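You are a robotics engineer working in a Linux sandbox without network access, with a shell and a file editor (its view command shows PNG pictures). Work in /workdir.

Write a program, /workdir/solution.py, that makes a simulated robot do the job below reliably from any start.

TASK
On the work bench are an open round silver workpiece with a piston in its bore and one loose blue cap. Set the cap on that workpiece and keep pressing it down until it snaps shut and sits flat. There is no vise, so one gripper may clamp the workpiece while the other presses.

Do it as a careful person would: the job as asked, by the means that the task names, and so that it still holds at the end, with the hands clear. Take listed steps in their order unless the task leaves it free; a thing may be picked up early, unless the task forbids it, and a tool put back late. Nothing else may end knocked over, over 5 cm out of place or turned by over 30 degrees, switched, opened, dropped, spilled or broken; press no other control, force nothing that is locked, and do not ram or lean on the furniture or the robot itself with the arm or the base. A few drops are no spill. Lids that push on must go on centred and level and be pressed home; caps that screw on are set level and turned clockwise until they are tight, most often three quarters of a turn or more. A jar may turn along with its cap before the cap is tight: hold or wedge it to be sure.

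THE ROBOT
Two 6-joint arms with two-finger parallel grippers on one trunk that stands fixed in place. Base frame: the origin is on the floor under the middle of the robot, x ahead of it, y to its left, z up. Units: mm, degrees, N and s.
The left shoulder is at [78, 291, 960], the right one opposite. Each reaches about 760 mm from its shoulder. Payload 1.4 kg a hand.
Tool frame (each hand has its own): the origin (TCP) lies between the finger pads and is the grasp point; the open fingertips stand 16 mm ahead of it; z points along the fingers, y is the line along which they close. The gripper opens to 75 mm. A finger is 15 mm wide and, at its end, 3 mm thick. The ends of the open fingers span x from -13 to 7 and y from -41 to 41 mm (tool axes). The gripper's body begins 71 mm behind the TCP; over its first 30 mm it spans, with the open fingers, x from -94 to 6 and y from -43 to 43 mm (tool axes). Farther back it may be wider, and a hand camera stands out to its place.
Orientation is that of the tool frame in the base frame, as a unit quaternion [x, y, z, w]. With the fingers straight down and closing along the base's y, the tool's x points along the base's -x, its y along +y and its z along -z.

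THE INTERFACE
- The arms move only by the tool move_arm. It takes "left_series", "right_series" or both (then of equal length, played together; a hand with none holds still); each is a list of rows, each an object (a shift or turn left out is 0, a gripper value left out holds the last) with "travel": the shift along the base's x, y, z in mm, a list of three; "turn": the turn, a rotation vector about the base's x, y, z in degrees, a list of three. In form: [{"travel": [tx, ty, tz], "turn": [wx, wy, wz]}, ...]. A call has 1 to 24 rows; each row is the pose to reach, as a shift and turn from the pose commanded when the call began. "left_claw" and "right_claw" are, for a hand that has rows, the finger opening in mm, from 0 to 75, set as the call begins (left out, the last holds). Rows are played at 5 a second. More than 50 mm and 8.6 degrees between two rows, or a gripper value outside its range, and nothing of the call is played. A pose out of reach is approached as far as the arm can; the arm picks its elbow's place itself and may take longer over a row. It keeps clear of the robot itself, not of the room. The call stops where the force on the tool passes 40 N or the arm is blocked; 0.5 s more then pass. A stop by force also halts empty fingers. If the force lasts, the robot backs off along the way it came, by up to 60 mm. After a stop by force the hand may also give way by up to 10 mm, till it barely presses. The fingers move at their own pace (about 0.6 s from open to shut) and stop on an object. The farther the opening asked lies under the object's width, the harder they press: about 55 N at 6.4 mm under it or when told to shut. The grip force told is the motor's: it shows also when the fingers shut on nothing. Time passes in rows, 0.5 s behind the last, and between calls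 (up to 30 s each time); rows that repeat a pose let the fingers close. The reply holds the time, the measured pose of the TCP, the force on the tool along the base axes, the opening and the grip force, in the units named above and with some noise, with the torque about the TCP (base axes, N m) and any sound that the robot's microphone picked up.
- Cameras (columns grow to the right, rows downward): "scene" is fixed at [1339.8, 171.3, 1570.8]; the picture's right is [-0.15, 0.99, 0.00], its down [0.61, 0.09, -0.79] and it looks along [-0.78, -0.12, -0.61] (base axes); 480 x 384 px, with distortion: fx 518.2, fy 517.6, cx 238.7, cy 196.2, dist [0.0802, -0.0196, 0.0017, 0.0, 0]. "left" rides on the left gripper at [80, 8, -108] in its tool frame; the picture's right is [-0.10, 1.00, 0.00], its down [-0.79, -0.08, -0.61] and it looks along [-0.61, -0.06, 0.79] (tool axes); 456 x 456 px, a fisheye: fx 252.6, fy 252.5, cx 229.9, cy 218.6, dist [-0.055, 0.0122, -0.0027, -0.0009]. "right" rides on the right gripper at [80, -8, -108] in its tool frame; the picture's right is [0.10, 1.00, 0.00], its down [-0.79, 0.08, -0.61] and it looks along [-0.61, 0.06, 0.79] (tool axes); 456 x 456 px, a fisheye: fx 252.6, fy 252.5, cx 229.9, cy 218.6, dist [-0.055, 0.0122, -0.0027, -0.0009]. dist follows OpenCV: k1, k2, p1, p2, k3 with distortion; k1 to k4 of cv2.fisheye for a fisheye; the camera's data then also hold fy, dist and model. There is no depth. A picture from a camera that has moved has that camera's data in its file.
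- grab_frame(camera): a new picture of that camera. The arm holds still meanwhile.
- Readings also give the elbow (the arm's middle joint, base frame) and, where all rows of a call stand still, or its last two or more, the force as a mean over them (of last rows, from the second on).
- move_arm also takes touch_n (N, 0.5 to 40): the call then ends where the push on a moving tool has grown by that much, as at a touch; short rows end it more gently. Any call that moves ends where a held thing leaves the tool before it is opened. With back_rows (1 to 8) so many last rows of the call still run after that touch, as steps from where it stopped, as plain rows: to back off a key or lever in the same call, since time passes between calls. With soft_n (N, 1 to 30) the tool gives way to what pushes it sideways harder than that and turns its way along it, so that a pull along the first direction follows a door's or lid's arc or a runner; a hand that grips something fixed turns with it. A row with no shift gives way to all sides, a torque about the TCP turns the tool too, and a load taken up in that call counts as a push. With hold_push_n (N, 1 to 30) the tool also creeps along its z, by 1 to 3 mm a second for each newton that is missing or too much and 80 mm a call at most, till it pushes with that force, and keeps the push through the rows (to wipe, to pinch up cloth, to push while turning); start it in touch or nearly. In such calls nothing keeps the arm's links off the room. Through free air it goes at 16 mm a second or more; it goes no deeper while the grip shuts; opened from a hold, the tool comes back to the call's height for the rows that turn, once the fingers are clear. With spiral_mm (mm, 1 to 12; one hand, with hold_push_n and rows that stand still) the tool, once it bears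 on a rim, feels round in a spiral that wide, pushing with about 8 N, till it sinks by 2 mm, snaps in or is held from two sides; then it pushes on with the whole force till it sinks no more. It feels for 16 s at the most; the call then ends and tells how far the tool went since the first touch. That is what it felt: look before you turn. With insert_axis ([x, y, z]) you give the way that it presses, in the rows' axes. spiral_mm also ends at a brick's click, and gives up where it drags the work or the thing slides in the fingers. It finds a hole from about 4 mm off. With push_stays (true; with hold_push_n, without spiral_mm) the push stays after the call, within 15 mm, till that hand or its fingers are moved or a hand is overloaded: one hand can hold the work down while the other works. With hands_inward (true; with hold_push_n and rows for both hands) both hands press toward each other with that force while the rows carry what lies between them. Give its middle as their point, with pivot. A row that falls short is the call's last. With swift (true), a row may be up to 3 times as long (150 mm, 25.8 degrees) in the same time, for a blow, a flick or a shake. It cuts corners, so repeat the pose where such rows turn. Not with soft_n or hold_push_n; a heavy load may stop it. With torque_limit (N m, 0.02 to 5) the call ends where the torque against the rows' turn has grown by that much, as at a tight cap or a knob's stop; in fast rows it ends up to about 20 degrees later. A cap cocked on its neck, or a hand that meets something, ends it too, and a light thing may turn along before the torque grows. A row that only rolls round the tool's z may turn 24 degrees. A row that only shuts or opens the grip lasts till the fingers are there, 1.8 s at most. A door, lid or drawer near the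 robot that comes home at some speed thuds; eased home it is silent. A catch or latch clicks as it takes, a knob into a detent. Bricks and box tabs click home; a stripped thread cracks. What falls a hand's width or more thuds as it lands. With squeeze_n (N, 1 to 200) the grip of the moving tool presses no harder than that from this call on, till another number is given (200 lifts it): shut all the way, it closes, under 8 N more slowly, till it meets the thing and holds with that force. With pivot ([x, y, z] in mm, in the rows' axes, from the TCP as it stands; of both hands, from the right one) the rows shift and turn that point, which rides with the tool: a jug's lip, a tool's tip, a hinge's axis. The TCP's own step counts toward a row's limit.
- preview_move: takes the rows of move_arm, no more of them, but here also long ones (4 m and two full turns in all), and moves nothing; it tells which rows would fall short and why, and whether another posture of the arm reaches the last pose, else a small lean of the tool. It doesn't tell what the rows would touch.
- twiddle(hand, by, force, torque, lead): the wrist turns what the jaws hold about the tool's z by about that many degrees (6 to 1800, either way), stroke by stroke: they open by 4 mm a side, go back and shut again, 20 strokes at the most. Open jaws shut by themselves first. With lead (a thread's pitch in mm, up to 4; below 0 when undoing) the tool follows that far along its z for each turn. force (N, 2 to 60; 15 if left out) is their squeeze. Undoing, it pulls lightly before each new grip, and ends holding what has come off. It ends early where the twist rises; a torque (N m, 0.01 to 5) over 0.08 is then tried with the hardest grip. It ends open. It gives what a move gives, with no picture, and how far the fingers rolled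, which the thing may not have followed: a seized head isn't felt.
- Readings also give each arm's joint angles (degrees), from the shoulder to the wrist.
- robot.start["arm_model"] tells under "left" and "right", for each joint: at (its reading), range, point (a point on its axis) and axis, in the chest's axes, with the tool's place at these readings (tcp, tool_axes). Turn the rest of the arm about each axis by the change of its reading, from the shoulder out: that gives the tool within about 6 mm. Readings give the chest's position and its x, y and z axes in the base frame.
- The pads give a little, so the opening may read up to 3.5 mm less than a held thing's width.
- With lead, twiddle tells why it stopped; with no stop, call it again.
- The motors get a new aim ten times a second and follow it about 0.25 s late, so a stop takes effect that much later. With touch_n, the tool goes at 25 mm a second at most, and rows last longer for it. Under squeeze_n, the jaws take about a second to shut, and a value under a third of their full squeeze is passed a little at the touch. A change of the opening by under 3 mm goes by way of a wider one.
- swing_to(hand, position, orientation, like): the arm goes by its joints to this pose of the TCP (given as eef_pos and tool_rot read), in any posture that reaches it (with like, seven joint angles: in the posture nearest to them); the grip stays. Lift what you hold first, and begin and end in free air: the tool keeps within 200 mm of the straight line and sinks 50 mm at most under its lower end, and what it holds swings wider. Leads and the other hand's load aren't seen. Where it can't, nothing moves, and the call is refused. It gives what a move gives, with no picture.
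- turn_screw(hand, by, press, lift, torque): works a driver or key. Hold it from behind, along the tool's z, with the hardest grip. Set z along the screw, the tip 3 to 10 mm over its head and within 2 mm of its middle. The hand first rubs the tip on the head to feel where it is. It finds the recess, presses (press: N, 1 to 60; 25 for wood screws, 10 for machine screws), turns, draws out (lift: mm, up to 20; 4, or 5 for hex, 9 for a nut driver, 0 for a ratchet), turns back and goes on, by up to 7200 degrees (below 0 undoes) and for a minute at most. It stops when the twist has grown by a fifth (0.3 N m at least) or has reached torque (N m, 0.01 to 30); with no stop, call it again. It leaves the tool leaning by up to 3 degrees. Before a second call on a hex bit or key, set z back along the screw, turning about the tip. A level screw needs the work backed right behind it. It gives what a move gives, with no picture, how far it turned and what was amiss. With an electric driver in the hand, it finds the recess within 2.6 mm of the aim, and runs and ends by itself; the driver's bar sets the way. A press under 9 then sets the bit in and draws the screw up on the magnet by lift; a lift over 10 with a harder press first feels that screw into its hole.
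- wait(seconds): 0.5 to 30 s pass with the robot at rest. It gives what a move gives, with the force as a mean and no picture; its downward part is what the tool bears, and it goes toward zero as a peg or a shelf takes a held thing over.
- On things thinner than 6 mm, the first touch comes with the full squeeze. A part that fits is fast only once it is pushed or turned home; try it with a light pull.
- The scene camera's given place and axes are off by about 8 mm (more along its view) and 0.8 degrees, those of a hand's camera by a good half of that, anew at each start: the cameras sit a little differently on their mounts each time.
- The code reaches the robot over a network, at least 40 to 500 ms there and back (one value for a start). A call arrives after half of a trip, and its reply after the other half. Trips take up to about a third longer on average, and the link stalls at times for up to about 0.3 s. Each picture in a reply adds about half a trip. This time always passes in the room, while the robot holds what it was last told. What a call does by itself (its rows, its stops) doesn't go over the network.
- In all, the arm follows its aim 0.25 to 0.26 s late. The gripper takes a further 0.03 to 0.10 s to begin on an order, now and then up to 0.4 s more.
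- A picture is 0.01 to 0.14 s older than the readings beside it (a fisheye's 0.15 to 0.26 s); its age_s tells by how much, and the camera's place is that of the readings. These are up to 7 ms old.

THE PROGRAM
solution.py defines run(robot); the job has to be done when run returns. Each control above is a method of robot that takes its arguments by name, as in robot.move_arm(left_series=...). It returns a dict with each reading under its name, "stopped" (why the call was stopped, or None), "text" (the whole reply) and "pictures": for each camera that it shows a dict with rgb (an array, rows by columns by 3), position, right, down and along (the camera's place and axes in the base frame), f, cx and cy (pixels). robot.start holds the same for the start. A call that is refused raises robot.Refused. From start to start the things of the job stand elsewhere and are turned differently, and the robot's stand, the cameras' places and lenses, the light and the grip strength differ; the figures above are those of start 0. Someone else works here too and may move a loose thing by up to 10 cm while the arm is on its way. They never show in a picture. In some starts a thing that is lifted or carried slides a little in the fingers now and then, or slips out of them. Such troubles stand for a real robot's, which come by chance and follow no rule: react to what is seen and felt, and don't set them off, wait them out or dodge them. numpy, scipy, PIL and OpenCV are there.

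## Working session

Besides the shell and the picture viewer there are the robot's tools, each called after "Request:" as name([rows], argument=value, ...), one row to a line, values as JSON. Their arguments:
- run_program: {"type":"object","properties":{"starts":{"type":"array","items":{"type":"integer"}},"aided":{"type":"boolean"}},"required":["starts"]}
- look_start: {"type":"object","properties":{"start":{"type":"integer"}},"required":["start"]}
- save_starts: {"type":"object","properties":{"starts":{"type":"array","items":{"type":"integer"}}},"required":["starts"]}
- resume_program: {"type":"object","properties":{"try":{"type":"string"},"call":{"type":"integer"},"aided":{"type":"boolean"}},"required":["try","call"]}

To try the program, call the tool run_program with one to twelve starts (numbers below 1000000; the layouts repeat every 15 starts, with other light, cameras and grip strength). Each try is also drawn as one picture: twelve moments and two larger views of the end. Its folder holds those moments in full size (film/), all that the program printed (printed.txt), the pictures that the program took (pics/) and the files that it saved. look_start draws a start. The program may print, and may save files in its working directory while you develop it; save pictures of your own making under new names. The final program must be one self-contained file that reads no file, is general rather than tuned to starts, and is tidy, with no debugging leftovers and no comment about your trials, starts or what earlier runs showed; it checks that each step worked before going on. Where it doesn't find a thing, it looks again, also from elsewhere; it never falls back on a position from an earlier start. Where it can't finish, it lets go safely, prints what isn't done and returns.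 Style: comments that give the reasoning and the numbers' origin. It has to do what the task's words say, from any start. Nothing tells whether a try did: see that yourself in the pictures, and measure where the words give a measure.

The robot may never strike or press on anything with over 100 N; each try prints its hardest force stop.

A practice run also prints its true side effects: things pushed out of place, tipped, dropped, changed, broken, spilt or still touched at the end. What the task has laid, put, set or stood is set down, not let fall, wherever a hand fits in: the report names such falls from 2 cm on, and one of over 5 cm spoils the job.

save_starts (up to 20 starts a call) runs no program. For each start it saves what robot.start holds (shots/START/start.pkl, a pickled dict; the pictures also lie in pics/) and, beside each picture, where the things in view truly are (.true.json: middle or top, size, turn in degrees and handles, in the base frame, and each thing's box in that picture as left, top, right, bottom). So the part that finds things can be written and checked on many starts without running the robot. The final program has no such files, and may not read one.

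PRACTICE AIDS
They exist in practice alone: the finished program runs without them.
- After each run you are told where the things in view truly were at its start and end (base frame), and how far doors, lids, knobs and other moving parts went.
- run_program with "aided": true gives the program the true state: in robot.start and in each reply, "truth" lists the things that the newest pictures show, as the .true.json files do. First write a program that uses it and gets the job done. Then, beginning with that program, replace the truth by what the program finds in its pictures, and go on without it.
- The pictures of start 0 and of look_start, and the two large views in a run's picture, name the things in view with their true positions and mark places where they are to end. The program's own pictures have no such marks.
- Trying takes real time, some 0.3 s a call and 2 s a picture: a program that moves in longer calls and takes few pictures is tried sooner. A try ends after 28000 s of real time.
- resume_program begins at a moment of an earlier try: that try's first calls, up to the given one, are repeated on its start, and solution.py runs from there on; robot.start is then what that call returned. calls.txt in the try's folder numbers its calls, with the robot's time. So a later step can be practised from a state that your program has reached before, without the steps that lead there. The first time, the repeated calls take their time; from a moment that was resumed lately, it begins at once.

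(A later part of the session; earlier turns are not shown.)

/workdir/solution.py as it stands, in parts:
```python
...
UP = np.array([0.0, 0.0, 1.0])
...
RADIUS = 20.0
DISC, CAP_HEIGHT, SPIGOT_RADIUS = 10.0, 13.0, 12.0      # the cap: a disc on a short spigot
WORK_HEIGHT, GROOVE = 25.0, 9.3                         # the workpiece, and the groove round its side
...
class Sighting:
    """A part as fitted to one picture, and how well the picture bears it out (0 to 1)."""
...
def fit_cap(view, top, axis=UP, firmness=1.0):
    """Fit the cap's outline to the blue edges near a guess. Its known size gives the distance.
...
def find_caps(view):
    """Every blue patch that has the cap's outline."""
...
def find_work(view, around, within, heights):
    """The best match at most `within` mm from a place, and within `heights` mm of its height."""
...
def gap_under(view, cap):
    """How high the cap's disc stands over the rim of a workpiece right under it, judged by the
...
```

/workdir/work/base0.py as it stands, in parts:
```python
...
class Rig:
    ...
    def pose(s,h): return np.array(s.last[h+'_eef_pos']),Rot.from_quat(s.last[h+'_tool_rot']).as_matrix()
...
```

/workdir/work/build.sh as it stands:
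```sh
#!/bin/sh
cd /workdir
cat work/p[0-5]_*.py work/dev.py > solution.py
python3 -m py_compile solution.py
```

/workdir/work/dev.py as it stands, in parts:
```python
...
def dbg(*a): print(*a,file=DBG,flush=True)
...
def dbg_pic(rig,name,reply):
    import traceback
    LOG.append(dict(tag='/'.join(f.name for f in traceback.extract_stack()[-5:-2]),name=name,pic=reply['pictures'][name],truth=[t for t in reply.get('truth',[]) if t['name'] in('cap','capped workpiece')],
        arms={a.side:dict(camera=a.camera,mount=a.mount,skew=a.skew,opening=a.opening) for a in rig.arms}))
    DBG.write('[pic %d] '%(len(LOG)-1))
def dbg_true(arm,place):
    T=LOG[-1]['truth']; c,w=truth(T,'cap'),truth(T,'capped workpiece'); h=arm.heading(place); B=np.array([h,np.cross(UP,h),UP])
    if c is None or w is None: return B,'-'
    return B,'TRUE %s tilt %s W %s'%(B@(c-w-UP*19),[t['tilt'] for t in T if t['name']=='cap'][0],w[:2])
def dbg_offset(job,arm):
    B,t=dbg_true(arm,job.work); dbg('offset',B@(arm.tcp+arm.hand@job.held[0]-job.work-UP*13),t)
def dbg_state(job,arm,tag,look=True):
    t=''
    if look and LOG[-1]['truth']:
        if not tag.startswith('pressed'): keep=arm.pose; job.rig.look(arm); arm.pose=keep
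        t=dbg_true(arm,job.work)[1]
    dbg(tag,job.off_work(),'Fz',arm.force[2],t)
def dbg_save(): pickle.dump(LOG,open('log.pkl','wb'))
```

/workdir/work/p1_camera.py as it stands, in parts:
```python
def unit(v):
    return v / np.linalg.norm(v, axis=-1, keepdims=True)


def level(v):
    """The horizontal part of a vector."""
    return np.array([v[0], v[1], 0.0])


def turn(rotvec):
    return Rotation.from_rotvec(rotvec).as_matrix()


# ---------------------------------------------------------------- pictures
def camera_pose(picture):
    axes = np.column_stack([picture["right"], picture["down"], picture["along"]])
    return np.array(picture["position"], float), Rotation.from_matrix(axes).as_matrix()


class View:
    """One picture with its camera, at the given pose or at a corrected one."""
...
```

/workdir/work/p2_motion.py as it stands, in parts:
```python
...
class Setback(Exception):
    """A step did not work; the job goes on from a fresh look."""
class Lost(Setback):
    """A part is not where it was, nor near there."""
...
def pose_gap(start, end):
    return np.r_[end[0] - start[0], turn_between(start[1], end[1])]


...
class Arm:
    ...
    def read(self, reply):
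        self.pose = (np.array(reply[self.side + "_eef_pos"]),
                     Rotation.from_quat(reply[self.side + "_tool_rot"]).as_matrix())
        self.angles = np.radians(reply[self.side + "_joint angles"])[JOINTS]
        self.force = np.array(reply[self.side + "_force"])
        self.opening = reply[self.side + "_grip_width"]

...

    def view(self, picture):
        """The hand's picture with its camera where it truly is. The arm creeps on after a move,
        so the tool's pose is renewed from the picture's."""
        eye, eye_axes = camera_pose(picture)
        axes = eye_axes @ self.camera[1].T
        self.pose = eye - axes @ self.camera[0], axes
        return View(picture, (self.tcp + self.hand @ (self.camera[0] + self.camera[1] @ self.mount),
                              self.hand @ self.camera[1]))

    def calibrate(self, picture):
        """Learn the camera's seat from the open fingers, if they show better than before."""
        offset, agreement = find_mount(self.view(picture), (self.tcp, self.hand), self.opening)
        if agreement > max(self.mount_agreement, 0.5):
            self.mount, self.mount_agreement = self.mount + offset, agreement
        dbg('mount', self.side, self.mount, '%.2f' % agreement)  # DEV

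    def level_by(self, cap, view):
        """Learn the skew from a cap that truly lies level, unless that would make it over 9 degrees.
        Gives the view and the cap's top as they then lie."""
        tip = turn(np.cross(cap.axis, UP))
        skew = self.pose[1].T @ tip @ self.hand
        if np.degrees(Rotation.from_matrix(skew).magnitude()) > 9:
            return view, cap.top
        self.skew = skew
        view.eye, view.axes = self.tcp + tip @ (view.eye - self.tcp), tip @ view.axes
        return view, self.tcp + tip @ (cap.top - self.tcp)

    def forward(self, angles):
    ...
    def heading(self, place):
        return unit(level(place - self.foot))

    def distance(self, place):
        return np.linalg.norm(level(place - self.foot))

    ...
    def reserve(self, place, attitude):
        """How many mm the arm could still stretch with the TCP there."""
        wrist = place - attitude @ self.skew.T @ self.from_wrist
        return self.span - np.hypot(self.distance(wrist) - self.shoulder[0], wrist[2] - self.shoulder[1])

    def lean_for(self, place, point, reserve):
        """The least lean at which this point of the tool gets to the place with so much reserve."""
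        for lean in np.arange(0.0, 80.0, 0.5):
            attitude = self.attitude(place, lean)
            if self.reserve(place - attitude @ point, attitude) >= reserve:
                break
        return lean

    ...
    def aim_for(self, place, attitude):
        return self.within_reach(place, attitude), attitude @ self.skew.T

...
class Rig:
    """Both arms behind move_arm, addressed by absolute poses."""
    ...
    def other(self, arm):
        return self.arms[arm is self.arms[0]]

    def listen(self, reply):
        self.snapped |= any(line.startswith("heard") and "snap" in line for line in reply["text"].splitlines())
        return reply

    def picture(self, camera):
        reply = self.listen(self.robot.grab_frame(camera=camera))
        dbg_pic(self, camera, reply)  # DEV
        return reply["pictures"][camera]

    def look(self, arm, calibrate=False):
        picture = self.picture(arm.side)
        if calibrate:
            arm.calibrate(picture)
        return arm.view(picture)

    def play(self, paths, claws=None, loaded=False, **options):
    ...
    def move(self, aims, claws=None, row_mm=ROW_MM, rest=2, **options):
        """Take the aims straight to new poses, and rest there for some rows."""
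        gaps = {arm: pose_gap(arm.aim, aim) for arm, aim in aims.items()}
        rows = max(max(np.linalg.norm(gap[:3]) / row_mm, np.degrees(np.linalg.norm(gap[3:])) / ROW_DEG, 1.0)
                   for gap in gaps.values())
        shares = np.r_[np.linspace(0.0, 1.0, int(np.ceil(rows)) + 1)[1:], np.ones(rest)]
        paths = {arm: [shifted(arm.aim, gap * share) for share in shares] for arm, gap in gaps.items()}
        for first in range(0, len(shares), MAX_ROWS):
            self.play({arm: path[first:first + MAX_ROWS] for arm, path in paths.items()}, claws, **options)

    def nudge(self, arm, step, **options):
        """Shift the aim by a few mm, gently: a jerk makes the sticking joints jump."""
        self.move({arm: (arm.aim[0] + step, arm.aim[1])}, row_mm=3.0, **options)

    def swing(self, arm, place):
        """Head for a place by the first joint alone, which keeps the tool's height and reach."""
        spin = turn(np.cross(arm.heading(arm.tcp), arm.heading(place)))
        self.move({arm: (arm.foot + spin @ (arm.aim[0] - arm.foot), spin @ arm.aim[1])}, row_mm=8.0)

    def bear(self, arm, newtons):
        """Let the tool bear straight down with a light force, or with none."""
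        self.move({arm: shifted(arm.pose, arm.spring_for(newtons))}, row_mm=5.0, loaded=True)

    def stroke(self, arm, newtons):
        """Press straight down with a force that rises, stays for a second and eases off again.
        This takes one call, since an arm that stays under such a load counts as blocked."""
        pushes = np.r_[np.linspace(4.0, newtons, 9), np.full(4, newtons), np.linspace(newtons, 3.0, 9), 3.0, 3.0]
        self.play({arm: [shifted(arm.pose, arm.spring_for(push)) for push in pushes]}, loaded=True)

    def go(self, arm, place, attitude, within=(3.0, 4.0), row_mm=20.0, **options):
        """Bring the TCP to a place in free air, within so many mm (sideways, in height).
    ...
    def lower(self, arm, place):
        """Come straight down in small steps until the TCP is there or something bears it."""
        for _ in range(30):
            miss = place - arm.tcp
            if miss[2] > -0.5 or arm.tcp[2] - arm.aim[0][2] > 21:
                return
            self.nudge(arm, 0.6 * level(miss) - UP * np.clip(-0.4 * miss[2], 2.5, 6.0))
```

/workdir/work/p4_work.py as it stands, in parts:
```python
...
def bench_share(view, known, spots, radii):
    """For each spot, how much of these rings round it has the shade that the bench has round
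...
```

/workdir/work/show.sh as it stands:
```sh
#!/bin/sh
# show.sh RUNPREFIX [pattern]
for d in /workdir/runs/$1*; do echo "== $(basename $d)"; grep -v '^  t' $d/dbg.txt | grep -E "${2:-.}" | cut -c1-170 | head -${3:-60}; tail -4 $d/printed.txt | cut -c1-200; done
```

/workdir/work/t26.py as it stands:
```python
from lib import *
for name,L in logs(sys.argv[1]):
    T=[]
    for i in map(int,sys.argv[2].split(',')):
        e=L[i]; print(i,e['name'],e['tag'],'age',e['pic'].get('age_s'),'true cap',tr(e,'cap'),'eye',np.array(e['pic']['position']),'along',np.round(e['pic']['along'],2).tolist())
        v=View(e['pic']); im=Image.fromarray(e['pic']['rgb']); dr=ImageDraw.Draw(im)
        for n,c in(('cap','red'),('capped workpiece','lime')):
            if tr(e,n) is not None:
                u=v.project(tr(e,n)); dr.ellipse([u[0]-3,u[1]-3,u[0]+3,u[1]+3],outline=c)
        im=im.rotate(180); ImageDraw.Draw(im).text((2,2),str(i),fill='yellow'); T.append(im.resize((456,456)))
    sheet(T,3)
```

```bash
cd /workdir/work; grep -h "final" ../runs/02[45]*/dbg.txt | cut -c1-140; python3 - <<'E'
s=open('p2_motion.py').read()
def rep(a,b):
    global s
    assert s.count(a)==1,a
    s=s.replace(a,b)
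rep('''    def view(self, picture):
        """The hand's picture with its camera where it truly is. The arm creeps on after a move,
        so the tool's pose is renewed from the picture's."""
        eye, eye_axes = camera_pose(picture)
        axes = eye_axes @ self.camera[1].T
        self.pose = eye - axes @ self.camera[0], axes
        return View(picture, (self.tcp + self.hand @ (self.camera[0] + self.camera[1] @ self.mount),
                              self.hand @ self.camera[1]))
''','''    def pose_in(self, picture):
        """The tool's pose as it read when the hand took this picture."""
        eye, eye_axes = camera_pose(picture)
        axes = eye_axes @ self.camera[1].T
        return eye - axes @ self.camera[0], axes

    def view(self, picture):
        """The hand's picture with its camera where it truly was."""
        tcp, axes = self.pose_in(picture)
        hand = axes @ self.skew
        return View(picture, (tcp + hand @ (self.camera[0] + self.camera[1] @ self.mount), hand @ self.camera[1]))
''')
rep('''        """Learn the skew from a cap that truly lies level, unless that would make it over 9 degrees.
        Gives the view and the cap's top as they then lie."""
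        tip = turn(np.cross(cap.axis, UP))
        skew = self.pose[1].T @ tip @ self.hand
        if np.degrees(Rotation.from_matrix(skew).magnitude()) > 9:
            return view, cap.top
        self.skew = skew
        view.eye, view.axes = self.tcp + tip @ (view.eye - self.tcp), tip @ view.axes
        return view, self.tcp + tip @ (cap.top - self.tcp)
''','''        """Learn the skew from a cap that truly lies level, unless that would make it over 10 degrees.
        Gives the cap's top as it then lies."""
        tip = turn(np.cross(cap.axis, UP))
        skew = self.pose[1].T @ tip @ self.hand
        if np.degrees(Rotation.from_matrix(skew).magnitude()) > 10:
            return cap.top
        self.skew = skew
        return self.tcp + tip @ (cap.top - self.tcp)
''')
rep("def level_by(self, cap, view):","def level_by(self, cap):")
rep('''    def picture(self, camera):
        reply = self.listen(self.robot.grab_frame(camera=camera))
        dbg_pic(self, camera, reply)  # DEV
        return reply["pictures"][camera]

    def look(self, arm, calibrate=False):
        picture = self.picture(arm.side)
        if calibrate:
            arm.calibrate(picture)
        return arm.view(picture)
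''','''    def picture(self, arm):
        """A new picture from the hand. The arm creeps on after a move, so its pose is renewed too."""
        reply = self.listen(self.robot.grab_frame(camera=arm.side))
        dbg_pic(self, arm.side, reply)  # DEV
        arm.pose = arm.pose_in(reply["pictures"][arm.side])
        return reply["pictures"][arm.side]
''')
rep('''        """Take the aims straight to new poses, and rest there for some rows."""
        gaps = {arm: pose_gap(arm.aim, aim) for arm, aim in aims.items()}
''','''        """Take the aims straight to new poses, and rest there for some rows. After a long move the
        hand sways on in the joints' play for a second more, which the readings don't show."""
        gaps = {arm: pose_gap(arm.aim, aim) for arm, aim in aims.items()}
        if any(np.linalg.norm(gap[:3]) > 25 for gap in gaps.values()) and not options.get("loaded"):
            rest += 6
''')
open('p2_motion.py','w').write(s)
E
cat > p5_job.py <<'E'


# ---------------------------------------------------------------- the job

APEX = np.array([6.0, 0.0, 16.0])     # the lowest corner of the leaning fingertips (tool frame)
# The corner is aimed 5.6 mm below the disc's top (it sags 1 mm more as the fingers shut) and 2 mm
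# past its middle, so that the flat of the pads bears. Less deep than GOOD_DEPTHS the hold is
# slight; deeper, the fingertips land on the rim before the cap is home.
GRIP_DEPTH, GRIP_PAST, GOOD_DEPTHS = 5.6, 2.0, (4.4, 8.0)
OPEN = 66.0
# The pads hold 0.6 N for each newton of squeeze. Held loosely, the cap swivels under 3 N at its edge.
FIRM, LOOSE = 30.0, 9.0
# The hand leans outward to reach. Its camera hangs under it: at 52 degrees that clears the bench by
# 7 mm when the cap is taken, and at 61 degrees by as much when the cap lies on the workpiece.
LEAST_LEAN, BENCH_LEAN, WORK_LEAN = 32.0, 52.0, 61.0
CLEARANCE = 17.0                 # over the rim in carrying: a cap that slips out then falls 42 mm
# Qualities. Other blue things and other edges score less than the first two; the last does for a
# workpiece that shows just where it was.
CAP_SEEN, WORK_SEEN, WORK_STILL_THERE = 0.7, 0.53, 0.42
# Along the line of sight the workpiece may seem 3 mm nearer or 4 mm farther than it is, but the bore
# takes the spigot from just 2 mm off. So the cap is landed to one side and drawn across the bore,
# from and to these mm beyond its middle: outward, and at a second try inward.
SWEEPS = ((-7.5, 3.5), (3.5, -9.0))
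PUSHES = (13.0, 18.0, 24.0)      # the snap takes under 10 N, and the workpiece stays put under 24
ATTEMPTS = 10


class Unfinished(Exception):
    """The job can't be done."""


class Job:
    def __init__(self, robot):
        self.rig = Rig(robot)
        self.arm = self.rig.arms[0]      # the one at work
        self.cap = self.work = None      # the middles of their tops, as last seen standing
        self.held = None                 # the cap's top and axis in the tool frame
        self.bench_picture = None        # the bench round the cap, before it was taken
        self.landings = self.handovers = 0

    # ---- looking

    def plausible(self, tops):
        """Whether parts there lie below the resting hands and not far beyond their reach."""
        return np.any([(arm.distance(tops) < 820) & (tops[..., 2] < arm.home[0][2] - 80) for arm in self.rig.arms], 0)

    def caps_in(self, view):
        return [cap for cap in find_caps(view) if self.plausible(cap.top)]

    def seek_work(self, view, around, within, heights):
        """A wide search, kept to what stands on the bench and within reach."""
        def allowed(tops):
            on_bench = bench_share(view, around - UP * WORK_HEIGHT, tops - UP * WORK_HEIGHT, (30, 40)) > 0.45
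            return on_bench & self.plausible(tops)

        return find_work(view, around, within, heights, allowed)

    def on_work(self, top):
        return np.linalg.norm(level(top - self.work)) < 1.5 * RADIUS

    def survey(self):
        """Find both parts roughly, with the hands at their resting height: first round the place
        where the cap last showed, then farther to the sides and nearer by."""
        rig = self.rig
        glimpses = [cap for picture in rig.robot.start["pictures"].values() for cap in self.caps_in(View(picture))]
        if self.cap is not None:
            middle = self.cap
        elif glimpses:
            middle = max(glimpses, key=lambda cap: cap.quality).top
        else:
            middle = np.array([rig.arms[0].span + 100, 0.0, 0.0])       # in easy reach of both
        cap = None
        for aside, nearer in ((100, 0), (70, 70), (190, 0), (160, 150), (300, 30), (420, 100)):
            aims = {}
            for arm in rig.arms:
                place = level(middle) + arm.outward * aside + UP * arm.home[0][2]
                place = place - arm.heading(place) * (110 + nearer)
                aims[arm] = arm.aim_for(place, arm.attitude(place, 22.0))
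            rig.move(aims, claws={arm: 75.0 for arm in rig.arms})
            views = []
            for arm in rig.arms:
                picture = rig.picture(arm)
                arm.calibrate(picture)
                views.append(arm.view(picture))
            # The nearer a thing, the better its measure.
            caps = [(found.quality / np.linalg.norm(found.top - view.eye), found.top)
                    for view in views for found in self.caps_in(view)]
            cap = max(caps, key=lambda pair: pair[0])[1] if caps else cap
            if cap is None:
                continue
            works = [self.seek_work(view, cap + UP * (WORK_HEIGHT - CAP_HEIGHT), 400, 40) for view in views]
            work = max(works, key=lambda found: found.quality)
            dbg('survey', cap, [(w.top, round(float(w.quality), 2)) for w in works])  # DEV
            if work.quality > WORK_SEEN:
                self.cap, self.work = cap, work.top
                return
            if self.work is not None and np.linalg.norm(level(cap - self.work)) < 2.5 * RADIUS:     # hidden under it
                self.cap = cap
                return
        raise Unfinished("the %s is nowhere to be seen" % ("cap" if cap is None else "workpiece"))

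    def sight_work(self, view, within, heights):
        """Measure the workpiece near its last place, else as far off as someone may have moved it."""
        near = find_work(view, self.work, within, heights)
        far = near if near.quality > WORK_SEEN else self.seek_work(view, self.work, 140, max(heights, 8))
        dbg('work', near.top, '%.2f' % near.quality, '' if far is near else (far.top, '%.2f' % far.quality))  # DEV
        if far.quality > max(WORK_SEEN, near.quality + 0.08):
            return far
        return near if near.quality > WORK_STILL_THERE else None

    def sight_both(self):
        """Measure the loose cap and, where it shows, the workpiece. Gives the picture."""
        arm = self.arm
        picture = self.rig.picture(arm)
        if arm.mount_agreement < 0.8:
            arm.calibrate(picture)
        view = arm.view(picture)
        caps = [cap for cap in self.caps_in(view) + [fit_cap(view, self.cap)] if cap.quality > CAP_SEEN
                and np.linalg.norm(cap.top - self.cap) < 250 and abs(cap.top[2] - self.cap[2]) < 70]
        if not caps:
            raise Lost("the cap is out of sight")
        cap = max(caps, key=lambda found: found.quality - np.linalg.norm(found.top - self.cap) / 500)
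        self.cap = cap.top
        dbg('cap', self.cap, np.degrees(cap.axis[:2]), '%.2f' % cap.quality, 'skew', np.degrees(Rotation.from_matrix(arm.skew).as_rotvec()), dbg_true(arm, self.cap)[1])  # DEV
        if self.on_work(cap.top):
            self.work[2] = cap.top[2] - CAP_HEIGHT
            return picture
        # On the bench the cap lies level, which shows the true vertical, and the workpiece's height.
        # From over 200 mm its outline is too coarse for the one and gives the other to 20 mm.
        close = np.linalg.norm(cap.top - view.eye) < 200
        if close:
            self.cap = arm.level_by(cap)
            view = arm.view(picture)
        self.work[2] = self.cap[2] + WORK_HEIGHT - CAP_HEIGHT
        if view.eye[2] - self.work[2] > 40:
            work = self.sight_work(view, 60, 5 if close else 20)
            self.work = work.top if work else self.work
        return picture

    def sight_held(self):
        """Measure how the cap lies in the fingers now, for it may have slid. Gives the view."""
        arm = self.arm
        view = arm.view(self.rig.picture(arm))
        top = arm.tcp + arm.hand @ self.held[0]
        cap = fit_cap(view, top, arm.hand @ self.held[1], 0.3)
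        if cap.quality < CAP_SEEN:
            cap = max([cap] + [fit_cap(view, found.top, found.axis, 0.1) for found in find_caps(view)
                               if np.linalg.norm(found.top - top) < 25], key=lambda found: found.quality)
        # The pads give, so the opening reads up to 3.5 mm under the cap's width.
        if not 2 * RADIUS - 5 < arm.opening < 2 * RADIUS + 3 or cap.quality < 0.5:
            self.cap, self.held = top, None
            raise Setback("the cap is not in the fingers")
        self.held = (cap.top - arm.tcp) @ arm.hand, cap.axis @ arm.hand
        dbg('held', self.held[0], np.degrees(cap.axis[:2]), '%.2f' % cap.quality, 'depth %.1f' % self.grip_depth())  # DEV
        return view

    def held_cap(self):
        return Sighting(self.arm.tcp + self.arm.hand @ self.held[0], self.arm.hand @ self.held[1], 1.0)

    def grip_depth(self):
        return (self.held[0] - APEX) @ self.held[1]

    # ---- leaning

    def lean_at(self, corner):
        """The lean that gets the fingers' corner there. A nearly straight elbow steers badly,
        so it is kept bent as long as that takes no more than a moderate lean."""
        return max(self.arm.lean_for(corner, APEX, 5.0), min(self.arm.lean_for(corner, APEX, 25.0), 48.0), LEAST_LEAN)

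    def lean_to_place(self):
        """The lean needed where the cap is drawn farthest over the workpiece."""
        beyond = self.arm.heading(self.work) * (GRIP_PAST + SWEEPS[0][1])
        return self.lean_at(self.work + beyond + UP * (DISC - GRIP_DEPTH))

    def choose_hand(self):
        """The hand that needs to stretch least for both parts, if it gets to the cap at all.
        The cap lies lower, which costs as much as 25 mm more distance."""
        arms = self.rig.arms
        best = min(arms, key=lambda arm: max(arm.distance(self.cap) + 25, arm.distance(self.work)))
        if best.lean_for(self.cap - UP * GRIP_DEPTH, APEX, 4.0) <= BENCH_LEAN + 2:
            return best
        return min(arms, key=lambda arm: arm.distance(self.cap))

    def better_left_to_other(self):
        """Whether to hand the cap over by way of the bench; less readily once that has been tried."""
        return (self.lean_to_place() > WORK_LEAN + 2 * self.handovers - 1
                and self.rig.other(self.arm).distance(self.work) < self.arm.distance(self.work) - 25)

    def holding_pose(self, top, least_lean, most_lean):
        """TCP and attitude that bring the held cap's top to `top`, as level as the lean allows."""
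        level_lean = np.degrees(np.arctan2(-self.held[1][0], -self.held[1][2]))
        attitude = self.arm.attitude(top, min(max(level_lean, least_lean), most_lean))
        return top - attitude @ self.held[0], attitude

    def over_work(self, height, beyond, aside=0.0):
        """The pose with the spigot that high over the rim, and the cap that far beyond the
        workpiece's middle and to its left."""
        arm, ahead = self.arm, self.arm.heading(self.work)
        least = arm.lean_for(self.work + ahead * SWEEPS[0][1] + UP * DISC, self.held[0], 4.0)
        top = self.work + ahead * beyond + UP * (CAP_HEIGHT + height)
        top = arm.foot + turn(UP * aside / arm.distance(top)) @ (top - arm.foot)
        return self.holding_pose(top, max(least, LEAST_LEAN - 12), np.clip(least, WORK_LEAN, WORK_LEAN + 2))

    def off_work(self):
        """How far the held cap is beyond the workpiece's middle, to its left, and over its rim."""
        ahead = self.arm.heading(self.work)
        return np.array([ahead, np.cross(UP, ahead), UP]) @ (self.held_cap().top - self.work - UP * CAP_HEIGHT)

    def badly_held(self):
        """Whether the cap has slid too far in the fingers to be set on."""
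        axis = self.over_work(0.0, 0.0)[1] @ self.held[1]
        return not GOOD_DEPTHS[0] - 1 < self.grip_depth() < GOOD_DEPTHS[1] + 1.2 or tilt(axis) > 16

    # ---- the steps

    def pick(self):
        """Take the cap by its sides, at the lean that it will be set on with, and lift it."""
        rig, arm = self.rig, self.arm
        place = self.cap + UP * 120 - arm.heading(self.cap) * 60
        rig.move({arm: arm.aim_for(place, arm.attitude(place, LEAST_LEAN))}, claws={arm: OPEN})
        self.bench_picture = self.sight_both()
        heights = [48.0, 20.0]           # a fresh look from each of these
        for _ in range(10):
            corner = self.cap + arm.heading(self.cap) * GRIP_PAST - UP * GRIP_DEPTH
            most = WORK_LEAN if self.on_work(self.cap) else BENCH_LEAN
            least = arm.lean_for(corner, APEX, 4.0)
            wanted = max(self.lean_at(corner), 0.0 if self.better_left_to_other() else self.lean_to_place())
            dbg('lean least %.1f wanted %.1f to place %.1f' % (least, wanted, self.lean_to_place()))  # DEV
            if not heights and least > most + 4:
                raise Setback("the cap lies too far for the %s hand" % arm.side)
            attitude = arm.attitude(corner, min(max(least, min(wanted, most)), most + 2))
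            grip = corner - attitude @ APEX
            if heights:
                rig.go(arm, grip + UP * heights.pop(0), attitude, row_mm=15.0)
            elif self.grasp(grip, attitude):
                return self.lift_clear()
            before = self.cap
            self.sight_both()
            if np.linalg.norm(level(self.cap - before)) > 20 and len(heights) < 1:     # moved: rise, then follow
                rig.go(arm, level(arm.tcp) + UP * (grip[2] + 60), attitude, (8.0, 6.0))
                heights = [60.0, 20.0]
        raise Setback("the fingers get no good hold of the cap")

    def grasp(self, grip, attitude):
        """Shut the fingers on the cap. If the arm has crept meanwhile, open them again."""
        rig, arm = self.rig, self.arm
        rig.go(arm, grip + UP * max(0.0, min(8.0, arm.tcp[2] - grip[2])), attitude, (1.0, 3.5), row_mm=5.0)
        rig.go(arm, grip, attitude, (1.5, 1.6), row_mm=3.0)
        dbg('grip miss', arm.tcp - grip)  # DEV
        # An aim left below the tool would let it creep on down.
        slack = UP * np.clip(arm.tcp[2] - arm.aim[0][2] - 2.0, 0.0, 6.0)
        self.held = (self.cap - arm.tcp) @ arm.hand * [1, 0, 1], UP @ arm.hand
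        rig.nudge(arm, slack, claws={arm: 0.0}, rest=6, squeeze_n=FIRM)
        dbg('sag', arm.tcp - grip)  # DEV
        self.sight_held()
        if GOOD_DEPTHS[0] < self.grip_depth() < GOOD_DEPTHS[1]:
            return True
        self.held = None
        rig.move({arm: arm.aim}, claws={arm: OPEN}, rest=3)
        return False

    def squeeze(self, newtons):
        self.rig.move({self.arm: self.arm.aim}, claws={self.arm: 0.0}, rest=4, loaded=True, squeeze_n=newtons)

    def lift_clear(self):
        """Bring the held cap straight up to the height at which it is carried."""
        arm = self.arm
        self.rig.go(arm, arm.tcp + UP * (CLEARANCE - self.off_work()[2]), arm.hand, (7.0, 4.0), row_mm=8.0)

    def align(self, beyond):
        """Bring the held cap just over its landing place, by pictures that show both parts.
        False if the other hand had better go on, or if the cap must be taken anew."""
        rig, arm = self.rig, self.arm
        spread = None                    # the covariance of the workpiece's place
        for look in range(14):
            if self.better_left_to_other() or self.badly_held():
                return False
            before, aside = arm.tcp, self.off_work()[1]
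            if spread is None and np.linalg.norm(self.off_work()[:2]) > 25:
                # On its way the arm may sag by more than the clearance, so it stops beside the
                # workpiece, where that also shows whole, and only then swings over it.
                rig.go(arm, *self.over_work(CLEARANCE, beyond, np.copysign(62.0, aside)), (4.0, 3.0))
            elif spread is not None and abs(aside) > 25:
                rig.swing(arm, self.work)
                rig.go(arm, *self.over_work(CLEARANCE - 4, beyond), (3.0, 4.0), row_mm=5.0)
            elif spread is not None:
                rig.go(arm, *self.over_work(6.0, beyond), (0.7, 2.5), row_mm=3.0)
            view = self.sight_held()
            work = self.sight_work(view, *((40, 12) if spread is None else (14, 5)))
            if work is None:
                raise Lost("the workpiece is out of sight")
            # A picture gives the place to 0.4 mm across its line of sight and 3 mm along it. Earlier
            # ones still count, less by the joints' play and 3 % of the way that the hand has gone.
            ray = unit(work.top - view.eye)
            noise = 0.4 ** 2 * np.eye(3) + 3.0 ** 2 * np.outer(ray, ray)
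            if np.linalg.norm(work.top - self.work) > (30 if spread is None else 14):       # moved
                self.work, spread = work.top, None
                self.lift_clear()
            elif spread is None:
                self.work, spread = work.top, noise
            else:
                spread = spread + (0.7 + 0.03 * np.linalg.norm(arm.tcp - before)) ** 2 * np.eye(3)
                gain = spread @ np.linalg.inv(spread + noise)
                self.work, spread = self.work + gain @ (work.top - self.work), spread - gain @ spread
                dbg_offset(self, arm)  # DEV
                # The joints' play may keep the last millimetre from closing; the bore forgives it.
                if (np.abs(self.off_work() - [beyond, 0.0, 5.0]) < [2.2, 0.7 + 0.1 * look, 4.5]).all():
                    return True
        raise Setback("the cap does not come to rest over the workpiece")

    def land(self):
        """Set the cap on the rim. If the reach has made it hang askew, let it swivel until it lies flat."""
        rig, arm = self.rig, self.arm
        askew = tilt(self.held_cap().axis) > 3.0
        if askew:
            self.squeeze(LOOSE)
        # The tool trails a sinking aim by up to 9 mm.
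        rig.move({arm: (arm.tcp - UP * (self.off_work()[2] + 9.0), arm.aim[1])}, row_mm=3.0, loaded=True)
        # Friction leaves 2 of these 3 N. Under much more, the cap would drag the workpiece along.
        rig.bear(arm, 3.0)
        if askew:
            self.squeeze(FIRM)
            self.sight_held()
        dbg_state(self, arm, 'landed')  # DEV

    def draw(self, first, last):
        """Draw the cap across the bore, until the spigot drops in."""
        rig, arm = self.rig, self.arm
        ahead, way = arm.heading(self.work), np.sign(last - first)
        for _ in range(18):
            beyond, aside, height = self.off_work()
            if height < -10:
                raise Lost("there is no workpiece under the cap")
            if rig.snapped or way * (beyond - last) > -0.5:
                break
            # Friction eats the push as the arm stretches, so an outward step also goes down a little.
            step = 1.5 * way * ahead - 0.4 * aside * np.cross(UP, ahead) - 0.8 * (way > 0) * UP
            rig.nudge(arm, step, loaded=True)
            dbg_state(self, arm, ' draw', False)  # DEV
            if height < 1.0 and height - self.off_work()[2] > 1.4:        # it drops by 2 mm
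                break
        dbg_state(self, arm, 'drawn')  # DEV

    def press(self):
        """Press, harder each time, until the snap was heard and the picture shows no gap."""
        rig, arm = self.rig, self.arm
        for push in PUSHES:
            rig.stroke(arm, push)
            view = self.sight_held()
            cap = self.held_cap()
            gap = gap_under(view, cap)[0]
            dbg_state(self, arm, 'pressed %d %s gap %.1f tilt %.1f' % (push, rig.snapped, gap, tilt(cap.axis)))  # DEV
            if rig.snapped and gap < 0.7:
                return
            # Loose in the bore the cap lies level, 1 mm up. Else it is on the rim: don't force it.
            if not rig.snapped and (tilt(cap.axis) > 4.5 or abs(gap - 1.2) > 1.2):
                break
            self.squeeze(200.0)          # the full grip, so that the fingers don't slide
        if not rig.snapped:
            raise Setback("the cap has missed the bore")

    def let_go(self):
        """Take any push off, open the fingers and rise clear."""
        rig, arm = self.rig, self.arm
        rig.bear(arm, 0.5)
        rig.move({arm: arm.aim}, claws={arm: OPEN}, rest=4)
        if self.held is not None:
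            self.cap, self.held = self.held_cap().top, None
        rig.move({arm: arm.aim_for(arm.tcp + UP * 60, arm.hand)}, row_mm=10.0)

    def bare_spot(self, taker):
        """A place for the cap that this hand reaches, 50 mm from the bench's edge and anything on it,
        and with a finger's room beside the workpiece: near where it lay, or nearest to the other hand."""
        arm = self.arm
        source = level(self.cap) + UP * (self.work[2] - WORK_HEIGHT)
        steps = np.arange(-160.0, 161.0, 8.0)
        spots = source + np.array([[x, y, 0.0] for x in steps for y in steps])
        bare = bench_share(arm.view(self.bench_picture), source, spots, (15, 32, 50)) > 0.97
        spots = [spot for spot in spots[bare & (np.linalg.norm(level(spots - self.work), axis=1) > 80)]
                 if arm.reserve(spot, arm.attitude(spot, BENCH_LEAN - 3)) > 5]
        pull = 0.0 if taker is arm else 5.0
        return min(spots or [source], key=lambda spot: np.linalg.norm(spot - source) + pull * taker.distance(spot))

    def put_down(self, taker):
        """Set the cap on the bench, for that hand to take it up again."""
        rig, arm = self.rig, self.arm
        spot = self.bare_spot(taker)
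        dbg('spot', spot)  # DEV
        self.lift_clear()
        rig.swing(arm, spot)
        top = spot + UP * CAP_HEIGHT
        least = arm.lean_for(top, self.held[0], 4.0)
        rig.go(arm, *self.holding_pose(top + UP * 32.0, least, BENCH_LEAN), (6.0, 9.0))
        rig.lower(arm, self.holding_pose(top - UP * 8.0, least, BENCH_LEAN)[0])
        self.let_go()

    def park(self, arm):
        if np.linalg.norm(arm.tcp - arm.home[0]) > 40:
            self.rig.move({arm: arm.home}, claws={arm: 75.0})

    # ---- the whole

    def recover(self, setback):
        """Get the hand clear after a setback, with the cap if it still has it; seek what is lost."""
        dbg('!! setback', setback)  # DEV
        if self.held is not None:
            self.rig.bear(self.arm, 0.0)
            self.sight_held()
            self.lift_clear()
            if isinstance(setback, Lost):
                self.put_down(self.arm)
        else:
            self.let_go()
        if isinstance(setback, Lost):
            self.survey()

    def set_on(self):
        """One go at the job, from wherever the cap is."""
        if self.held is None:
            self.arm = self.choose_hand()
            self.park(self.rig.other(self.arm))
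            self.pick()
        first, last = SWEEPS[self.landings % 2]
        if self.align(first):
            self.landings += 1
            self.land()
            self.draw(first, last)
            self.press()
        elif self.better_left_to_other():
            self.put_down(self.rig.other(self.arm))
            self.handovers += 1
        else:
            self.put_down(self.arm)

    def persist(self):
        """Go at it until the cap has snapped shut, mending what goes wrong on the way."""
        self.survey()
        setback = None
        for _ in range(ATTEMPTS):
            try:
                if setback:
                    self.recover(setback)
                setback = None
                self.set_on()
            except Setback as trouble:
                setback = trouble
            if self.rig.snapped:
                return
        raise Unfinished(setback or "the cap could not be brought to the workpiece")

    def sits_flat(self):
        """Look at the cap once it is let go: it must lie level and right on the rim."""
        view = self.arm.view(self.rig.picture(self.arm))
        cap = max(find_caps(view) + [fit_cap(view, self.cap, UP, 0.5)],
                  key=lambda found: found.quality - np.linalg.norm(found.top - self.cap) / 100)
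        dbg('final', cap.top, np.degrees(cap.axis[:2]), '%.2f gap %.1f %.2f' % (cap.quality, *gap_under(view, cap)), dbg_true(self.arm, self.cap)[1])  # DEV
        return cap.quality > CAP_SEEN and tilt(cap.axis) < 5.0 and gap_under(view, cap)[0] < 1.0

    def withdraw(self):
        """Leave the cap on the bench if it is still held loose, and take the hands back."""
        steps = [self.let_go] + [lambda arm=arm: self.park(arm) for arm in self.rig.arms]
        if self.held is not None and not self.rig.snapped:
            steps[0] = lambda: self.put_down(self.arm)
        elif self.held is None:
            del steps[0]
        for step in steps:
            try:
                step()
            except Setback as trouble:
                print("While withdrawing: %s." % trouble)


def run(robot):
    job = Job(robot)
    try:
        job.persist()
        job.let_go()
        if job.sits_flat():
            print("Done: the cap has snapped shut and sits flat.")
        else:
            print("The cap was heard to snap shut, but the picture does not confirm that it sits flat.")
    except (Unfinished, Setback) as reason:
        print("Not done: %s." % reason)
    finally:  # DEV
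        dbg_save()  # DEV
    job.withdraw()
E
python3 - <<'E'
s=open('p1_camera.py').read()
s=s.replace('''def level(v):
    """The horizontal part of a vector."""
    return np.array([v[0], v[1], 0.0])
''','''def level(v):
    """The horizontal part of a vector."""
    return v * np.array([1.0, 1.0, 0.0])


def tilt(axis):
    """Degrees from the vertical."""
    return np.degrees(np.arccos(min(axis[2], 1.0)))
''')
open('p1_camera.py','w').write(s)
s=open('p2_motion.py').read()
s=s.replace("return np.linalg.norm(level(place - self.foot))","return np.linalg.norm(level(place - self.foot), axis=-1)")
open('p2_motion.py','w').write(s)
s=open('dev.py').read()
s=s.replace("job.rig.look(arm)","job.rig.picture(arm)").replace("[-5:-2]","[-4:-2]")
open('dev.py','w').write(s)
E
sh build.sh; grep -n "\.look(" ../solution.py
```

```text
[pic 44] final [715.7  69.3 822. ] [-8.2  3.6] 0.51 gap -3.0 3.13
[pic 14] final [731.    0.1 824.4] [-0.3  0.6] 0.86 gap 0.0 2.98
[pic 18] final [686.9  50.2 817.7] [ 0.8 -0.2] 0.98 gap 0.2 1.84
[pic 32] final [592.5  64.5 818.4] [ 0.5 -0.1] 1.00 gap 0.3 1.69
[pic 20] final [701.7  77.4 822.6] [-1.4 -1.5] 0.91 gap -0.6 1.72 TRUE [ 0.  0. -3.] tilt 0 W [699.  79.]
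[pic 18] final [577.2  45.4 803.7] [0.2 0.2] 1.00 gap 0.2 1.95 TRUE [ 0.  0. -3.] tilt 0 W [567.  50.]
[pic 12] final [602.9  91.5 820. ] [1.1 0.7] 0.99 gap 0.5 1.71 TRUE [ 0.  0. -3.] tilt 0 W [598.  89.]
[pic 18] final [584.   56.4 819.1] [0.8 1. ] 1.00 gap 0.2 1.77 TRUE [ 0.  0. -3.] tilt 0 W [579.  53.]
```

Request:
run_program(starts=[25,29,40,41,45,48], aided=true)

```text
start 25: the program ran to its end; ended at 203 s after 115 calls; force stops 0; side effects: none; picture: runs/031_start25/film.png
truly, at the start (base frame, mm): capped workpiece middle [723.0, 0.0, 797.0], turned -90.0 degrees; cap middle [710.0, -130.0, 791.0], turned -90.0 degrees
truly, at the end (base frame, mm): capped workpiece middle [721.0, 0.0, 797.0], turned -89.0 degrees
truly, parts that move: kitchen scale tare button slides from 0 (shut) to 2 (open) mm: -0 at the start, -0 to -0 on the way, -0 at the end
Done: the cap has snapped shut and sits flat.

start 29: the program ran to its end; ended at 115 s after 62 calls; force stops 0; side effects: none; picture: runs/031_start29/film.png
truly, at the start (base frame, mm): capped workpiece middle [683.0, 50.0, 797.0], turned -90.0 degrees; cap middle [660.0, -80.0, 791.0], turned -90.0 degrees; fitted piston middle [683.0, 50.0, 800.0], turned -170.0 degrees
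truly, at the end (base frame, mm): capped workpiece middle [688.0, 52.0, 797.0], turned -89.0 degrees; cap middle [688.0, 52.0, 813.0], turned -80.0 degrees; fitted piston middle [688.0, 52.0, 800.0], turned -169.0 degrees
truly, parts that move: left press button slides from 0 (shut) to 4 (open) mm: -0 at the start, -0 to -0 on the way, -0 at the end; kitchen scale tare button slides from 0 (shut) to 2 (open) mm: -0 at the start, -0 to -0 on the way, -0 at the end; measure button slides from 0 (shut) to 4 (open) mm: -0 at the start, -0 to -0 on the way, -0 at the end
Done: the cap has snapped shut and sits flat.

start 40: the program ran to its end; ended at 36 s after 20 calls; force stops 0; side effects: none; picture: runs/031_start40/film.png
truly, at the start (base frame, mm): capped workpiece middle [723.0, 0.0, 797.0], turned -90.0 degrees; cap middle [710.0, -130.0, 791.0], turned -90.0 degrees
truly, at the end (base frame, mm): capped workpiece middle [723.0, 0.0, 797.0], turned -90.0 degrees; cap middle [710.0, -130.0, 791.0], turned -90.0 degrees
Not done: the cap is nowhere to be seen.

start 41: the program ran to its end; ended at 265 s after 158 calls; force stops 0; side effects: none; picture: runs/031_start41/film.png
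truly, at the start (base frame, mm): capped workpiece middle [700.0, 92.0, 797.0], turned -90.0 degrees; fitted piston middle [700.0, 92.0, 800.0], turned -170.0 degrees
truly, at the end (base frame, mm): capped workpiece middle [700.0, 94.0, 797.0], turned -90.0 degrees; cap middle [700.0, 94.0, 813.0], turned -73.0 degrees
Done: the cap has snapped shut and sits flat.

start 45: the program ran to its end; ended at 173 s after 101 calls; force stops 0; side effects: none; picture: runs/031_start45/film.png
truly, at the start (base frame, mm): capped workpiece middle [656.0, 100.0, 797.0], turned -90.0 degrees; fitted piston middle [656.0, 100.0, 800.0], turned -170.0 degrees; cap middle [710.0, -30.0, 791.0], turned -90.0 degrees
truly, at the end (base frame, mm): capped workpiece middle [656.0, 101.0, 797.0], turned -90.0 degrees; cap middle [656.0, 101.0, 813.0], turned -78.0 degrees
Done: the cap has snapped shut and sits flat.

start 48: the program ran to its end; ended at 107 s after 65 calls; force stops 0; side effects: none; picture: runs/031_start48/film.png
truly, at the start (base frame, mm): capped workpiece middle [573.0, 50.0, 797.0], turned -90.0 degrees; fitted piston middle [573.0, 50.0, 800.0], turned -170.0 degrees; cap middle [610.0, -80.0, 791.0], turned -90.0 degrees
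truly, at the end (base frame, mm): capped workpiece middle [571.0, 50.0, 797.0], turned -90.0 degrees; cap middle [571.0, 50.0, 813.0], turned -78.0 degrees; fitted piston middle [571.0, 50.0, 800.0], turned -170.0 degrees
truly, parts that move: kitchen scale tare button slides from 0 (shut) to 2 (open) mm: -0 at the start, -0 to -0 on the way, -0 at the end
Done: the cap has snapped shut and sits flat.
```

```bash
cd /workdir/work; sh show.sh 031_start25 "lean|grip|sag|offset|landed|drawn|pressed|setback|spot|final|!!" 60; sh show.sh 031_start40 . 20; python3 t26.py 031_start40 0,1,2,3,4,5 | cut -c1-150
```

```text
== 031_start25
lean least 50.5 wanted 64.0 to place 64.0
lean least 44.5 wanted 62.5 to place 62.5
lean least 44.5 wanted 62.0 to place 62.0
grip miss [0.7 0.2 1.4]
sag [ 0.5 -0.3  1.7]
lean least 46.5 wanted 63.0 to place 63.0
grip miss [ 0.4 -0.2 -0.7]
sag [3.1 0.9 5. ]
[pic 7] !! setback the cap is not in the fingers
lean least 44.5 wanted 62.0 to place 62.0
lean least 41.0 wanted 61.0 to place 61.0
lean least 41.0 wanted 60.5 to place 60.5
grip miss [-0.5 -1.2 -0.6]
sag [-1.8 -1.4 -1.4]
offset [-9.5 -0.4 15.9] TRUE [-9.8  0.  15. ] tilt 9 W [723.   0.]
offset [-8.4  0.8  7.8] TRUE [-7.2  1.   7. ] tilt 9 W [723.   0.]
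[pic 16] landed [-8.4  0.1  1.3] Fz 3.5 TRUE [-7.2  1.   1. ] tilt 6 W [723.   0.]
[pic 17] drawn [-2.2  0.2 -1.4] Fz 4.0 TRUE [ 0.  0. -1.] tilt 6 W [721.   0.]
!!  ['heard: snap']
pressed 13 True gap 0.0 tilt 0.9 [-4.7 -0.5 -2.6] Fz 2.8 TRUE [ 0.  0. -3.] tilt 0 W [720.   0.]
[pic 19] final [728.1  -1.2 824.7] [0.2 0.5] 0.93 gap 0.2 2.55 TRUE [ 0.  0. -3.] tilt 0 W [721.   0.]
Done: the cap has snapped shut and sits flat.
== 031_start40
[pic 0] mount right [2.2 4.8 6.5] 0.89
[pic 1] mount left [1.2 0.2 2.4] 0.63
[pic 2] mount right [2.2 4.8 6.5] 0.82
[pic 3] mount left [1.2 0.2 2.4] 0.55
[pic 4] mount right [2.1 4.9 6.4] 0.94
[pic 5] mount left [1.2 0.4 2.4] 0.76
[pic 6] mount right [2.1 4.9 6.4] 0.94
[pic 7] mount left [1.2 0.4 2.4] 0.69
[pic 8] mount right [2.1 4.9 6.4] 0.92
[pic 9] mount left [1.2 0.4 2.4] 0.74
[pic 10] mount right [2.1 4.9 6.4] 0.77
[pic 11] mount left [1.2 0.4 2.4] 0.69
Not done: the cap is nowhere to be seen.
0 right persist/survey age 0.256 true cap None eye [ 281.7   40.  1036.8] along [0.41, 0.76, -0.51]
1 left persist/survey age 0.228 true cap None eye [ 349.9  583.4 1042.4] along [0.67, 0.55, -0.5]
2 right persist/survey age 0.241 true cap None eye [ 276.5   43.  1037.7] along [0.4, 0.77, -0.51]
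3 left persist/survey age 0.234 true cap None eye [ 357.4  576.  1037.2] along [0.68, 0.53, -0.51]
4 right persist/survey age 0.229 true cap None eye [ 294.8   31.5 1037.5] along [0.44, 0.74, -0.51]
5 left persist/survey age 0.228 true cap None eye [ 327.2  605.4 1040.5] along [0.63, 0.6, -0.5]
```

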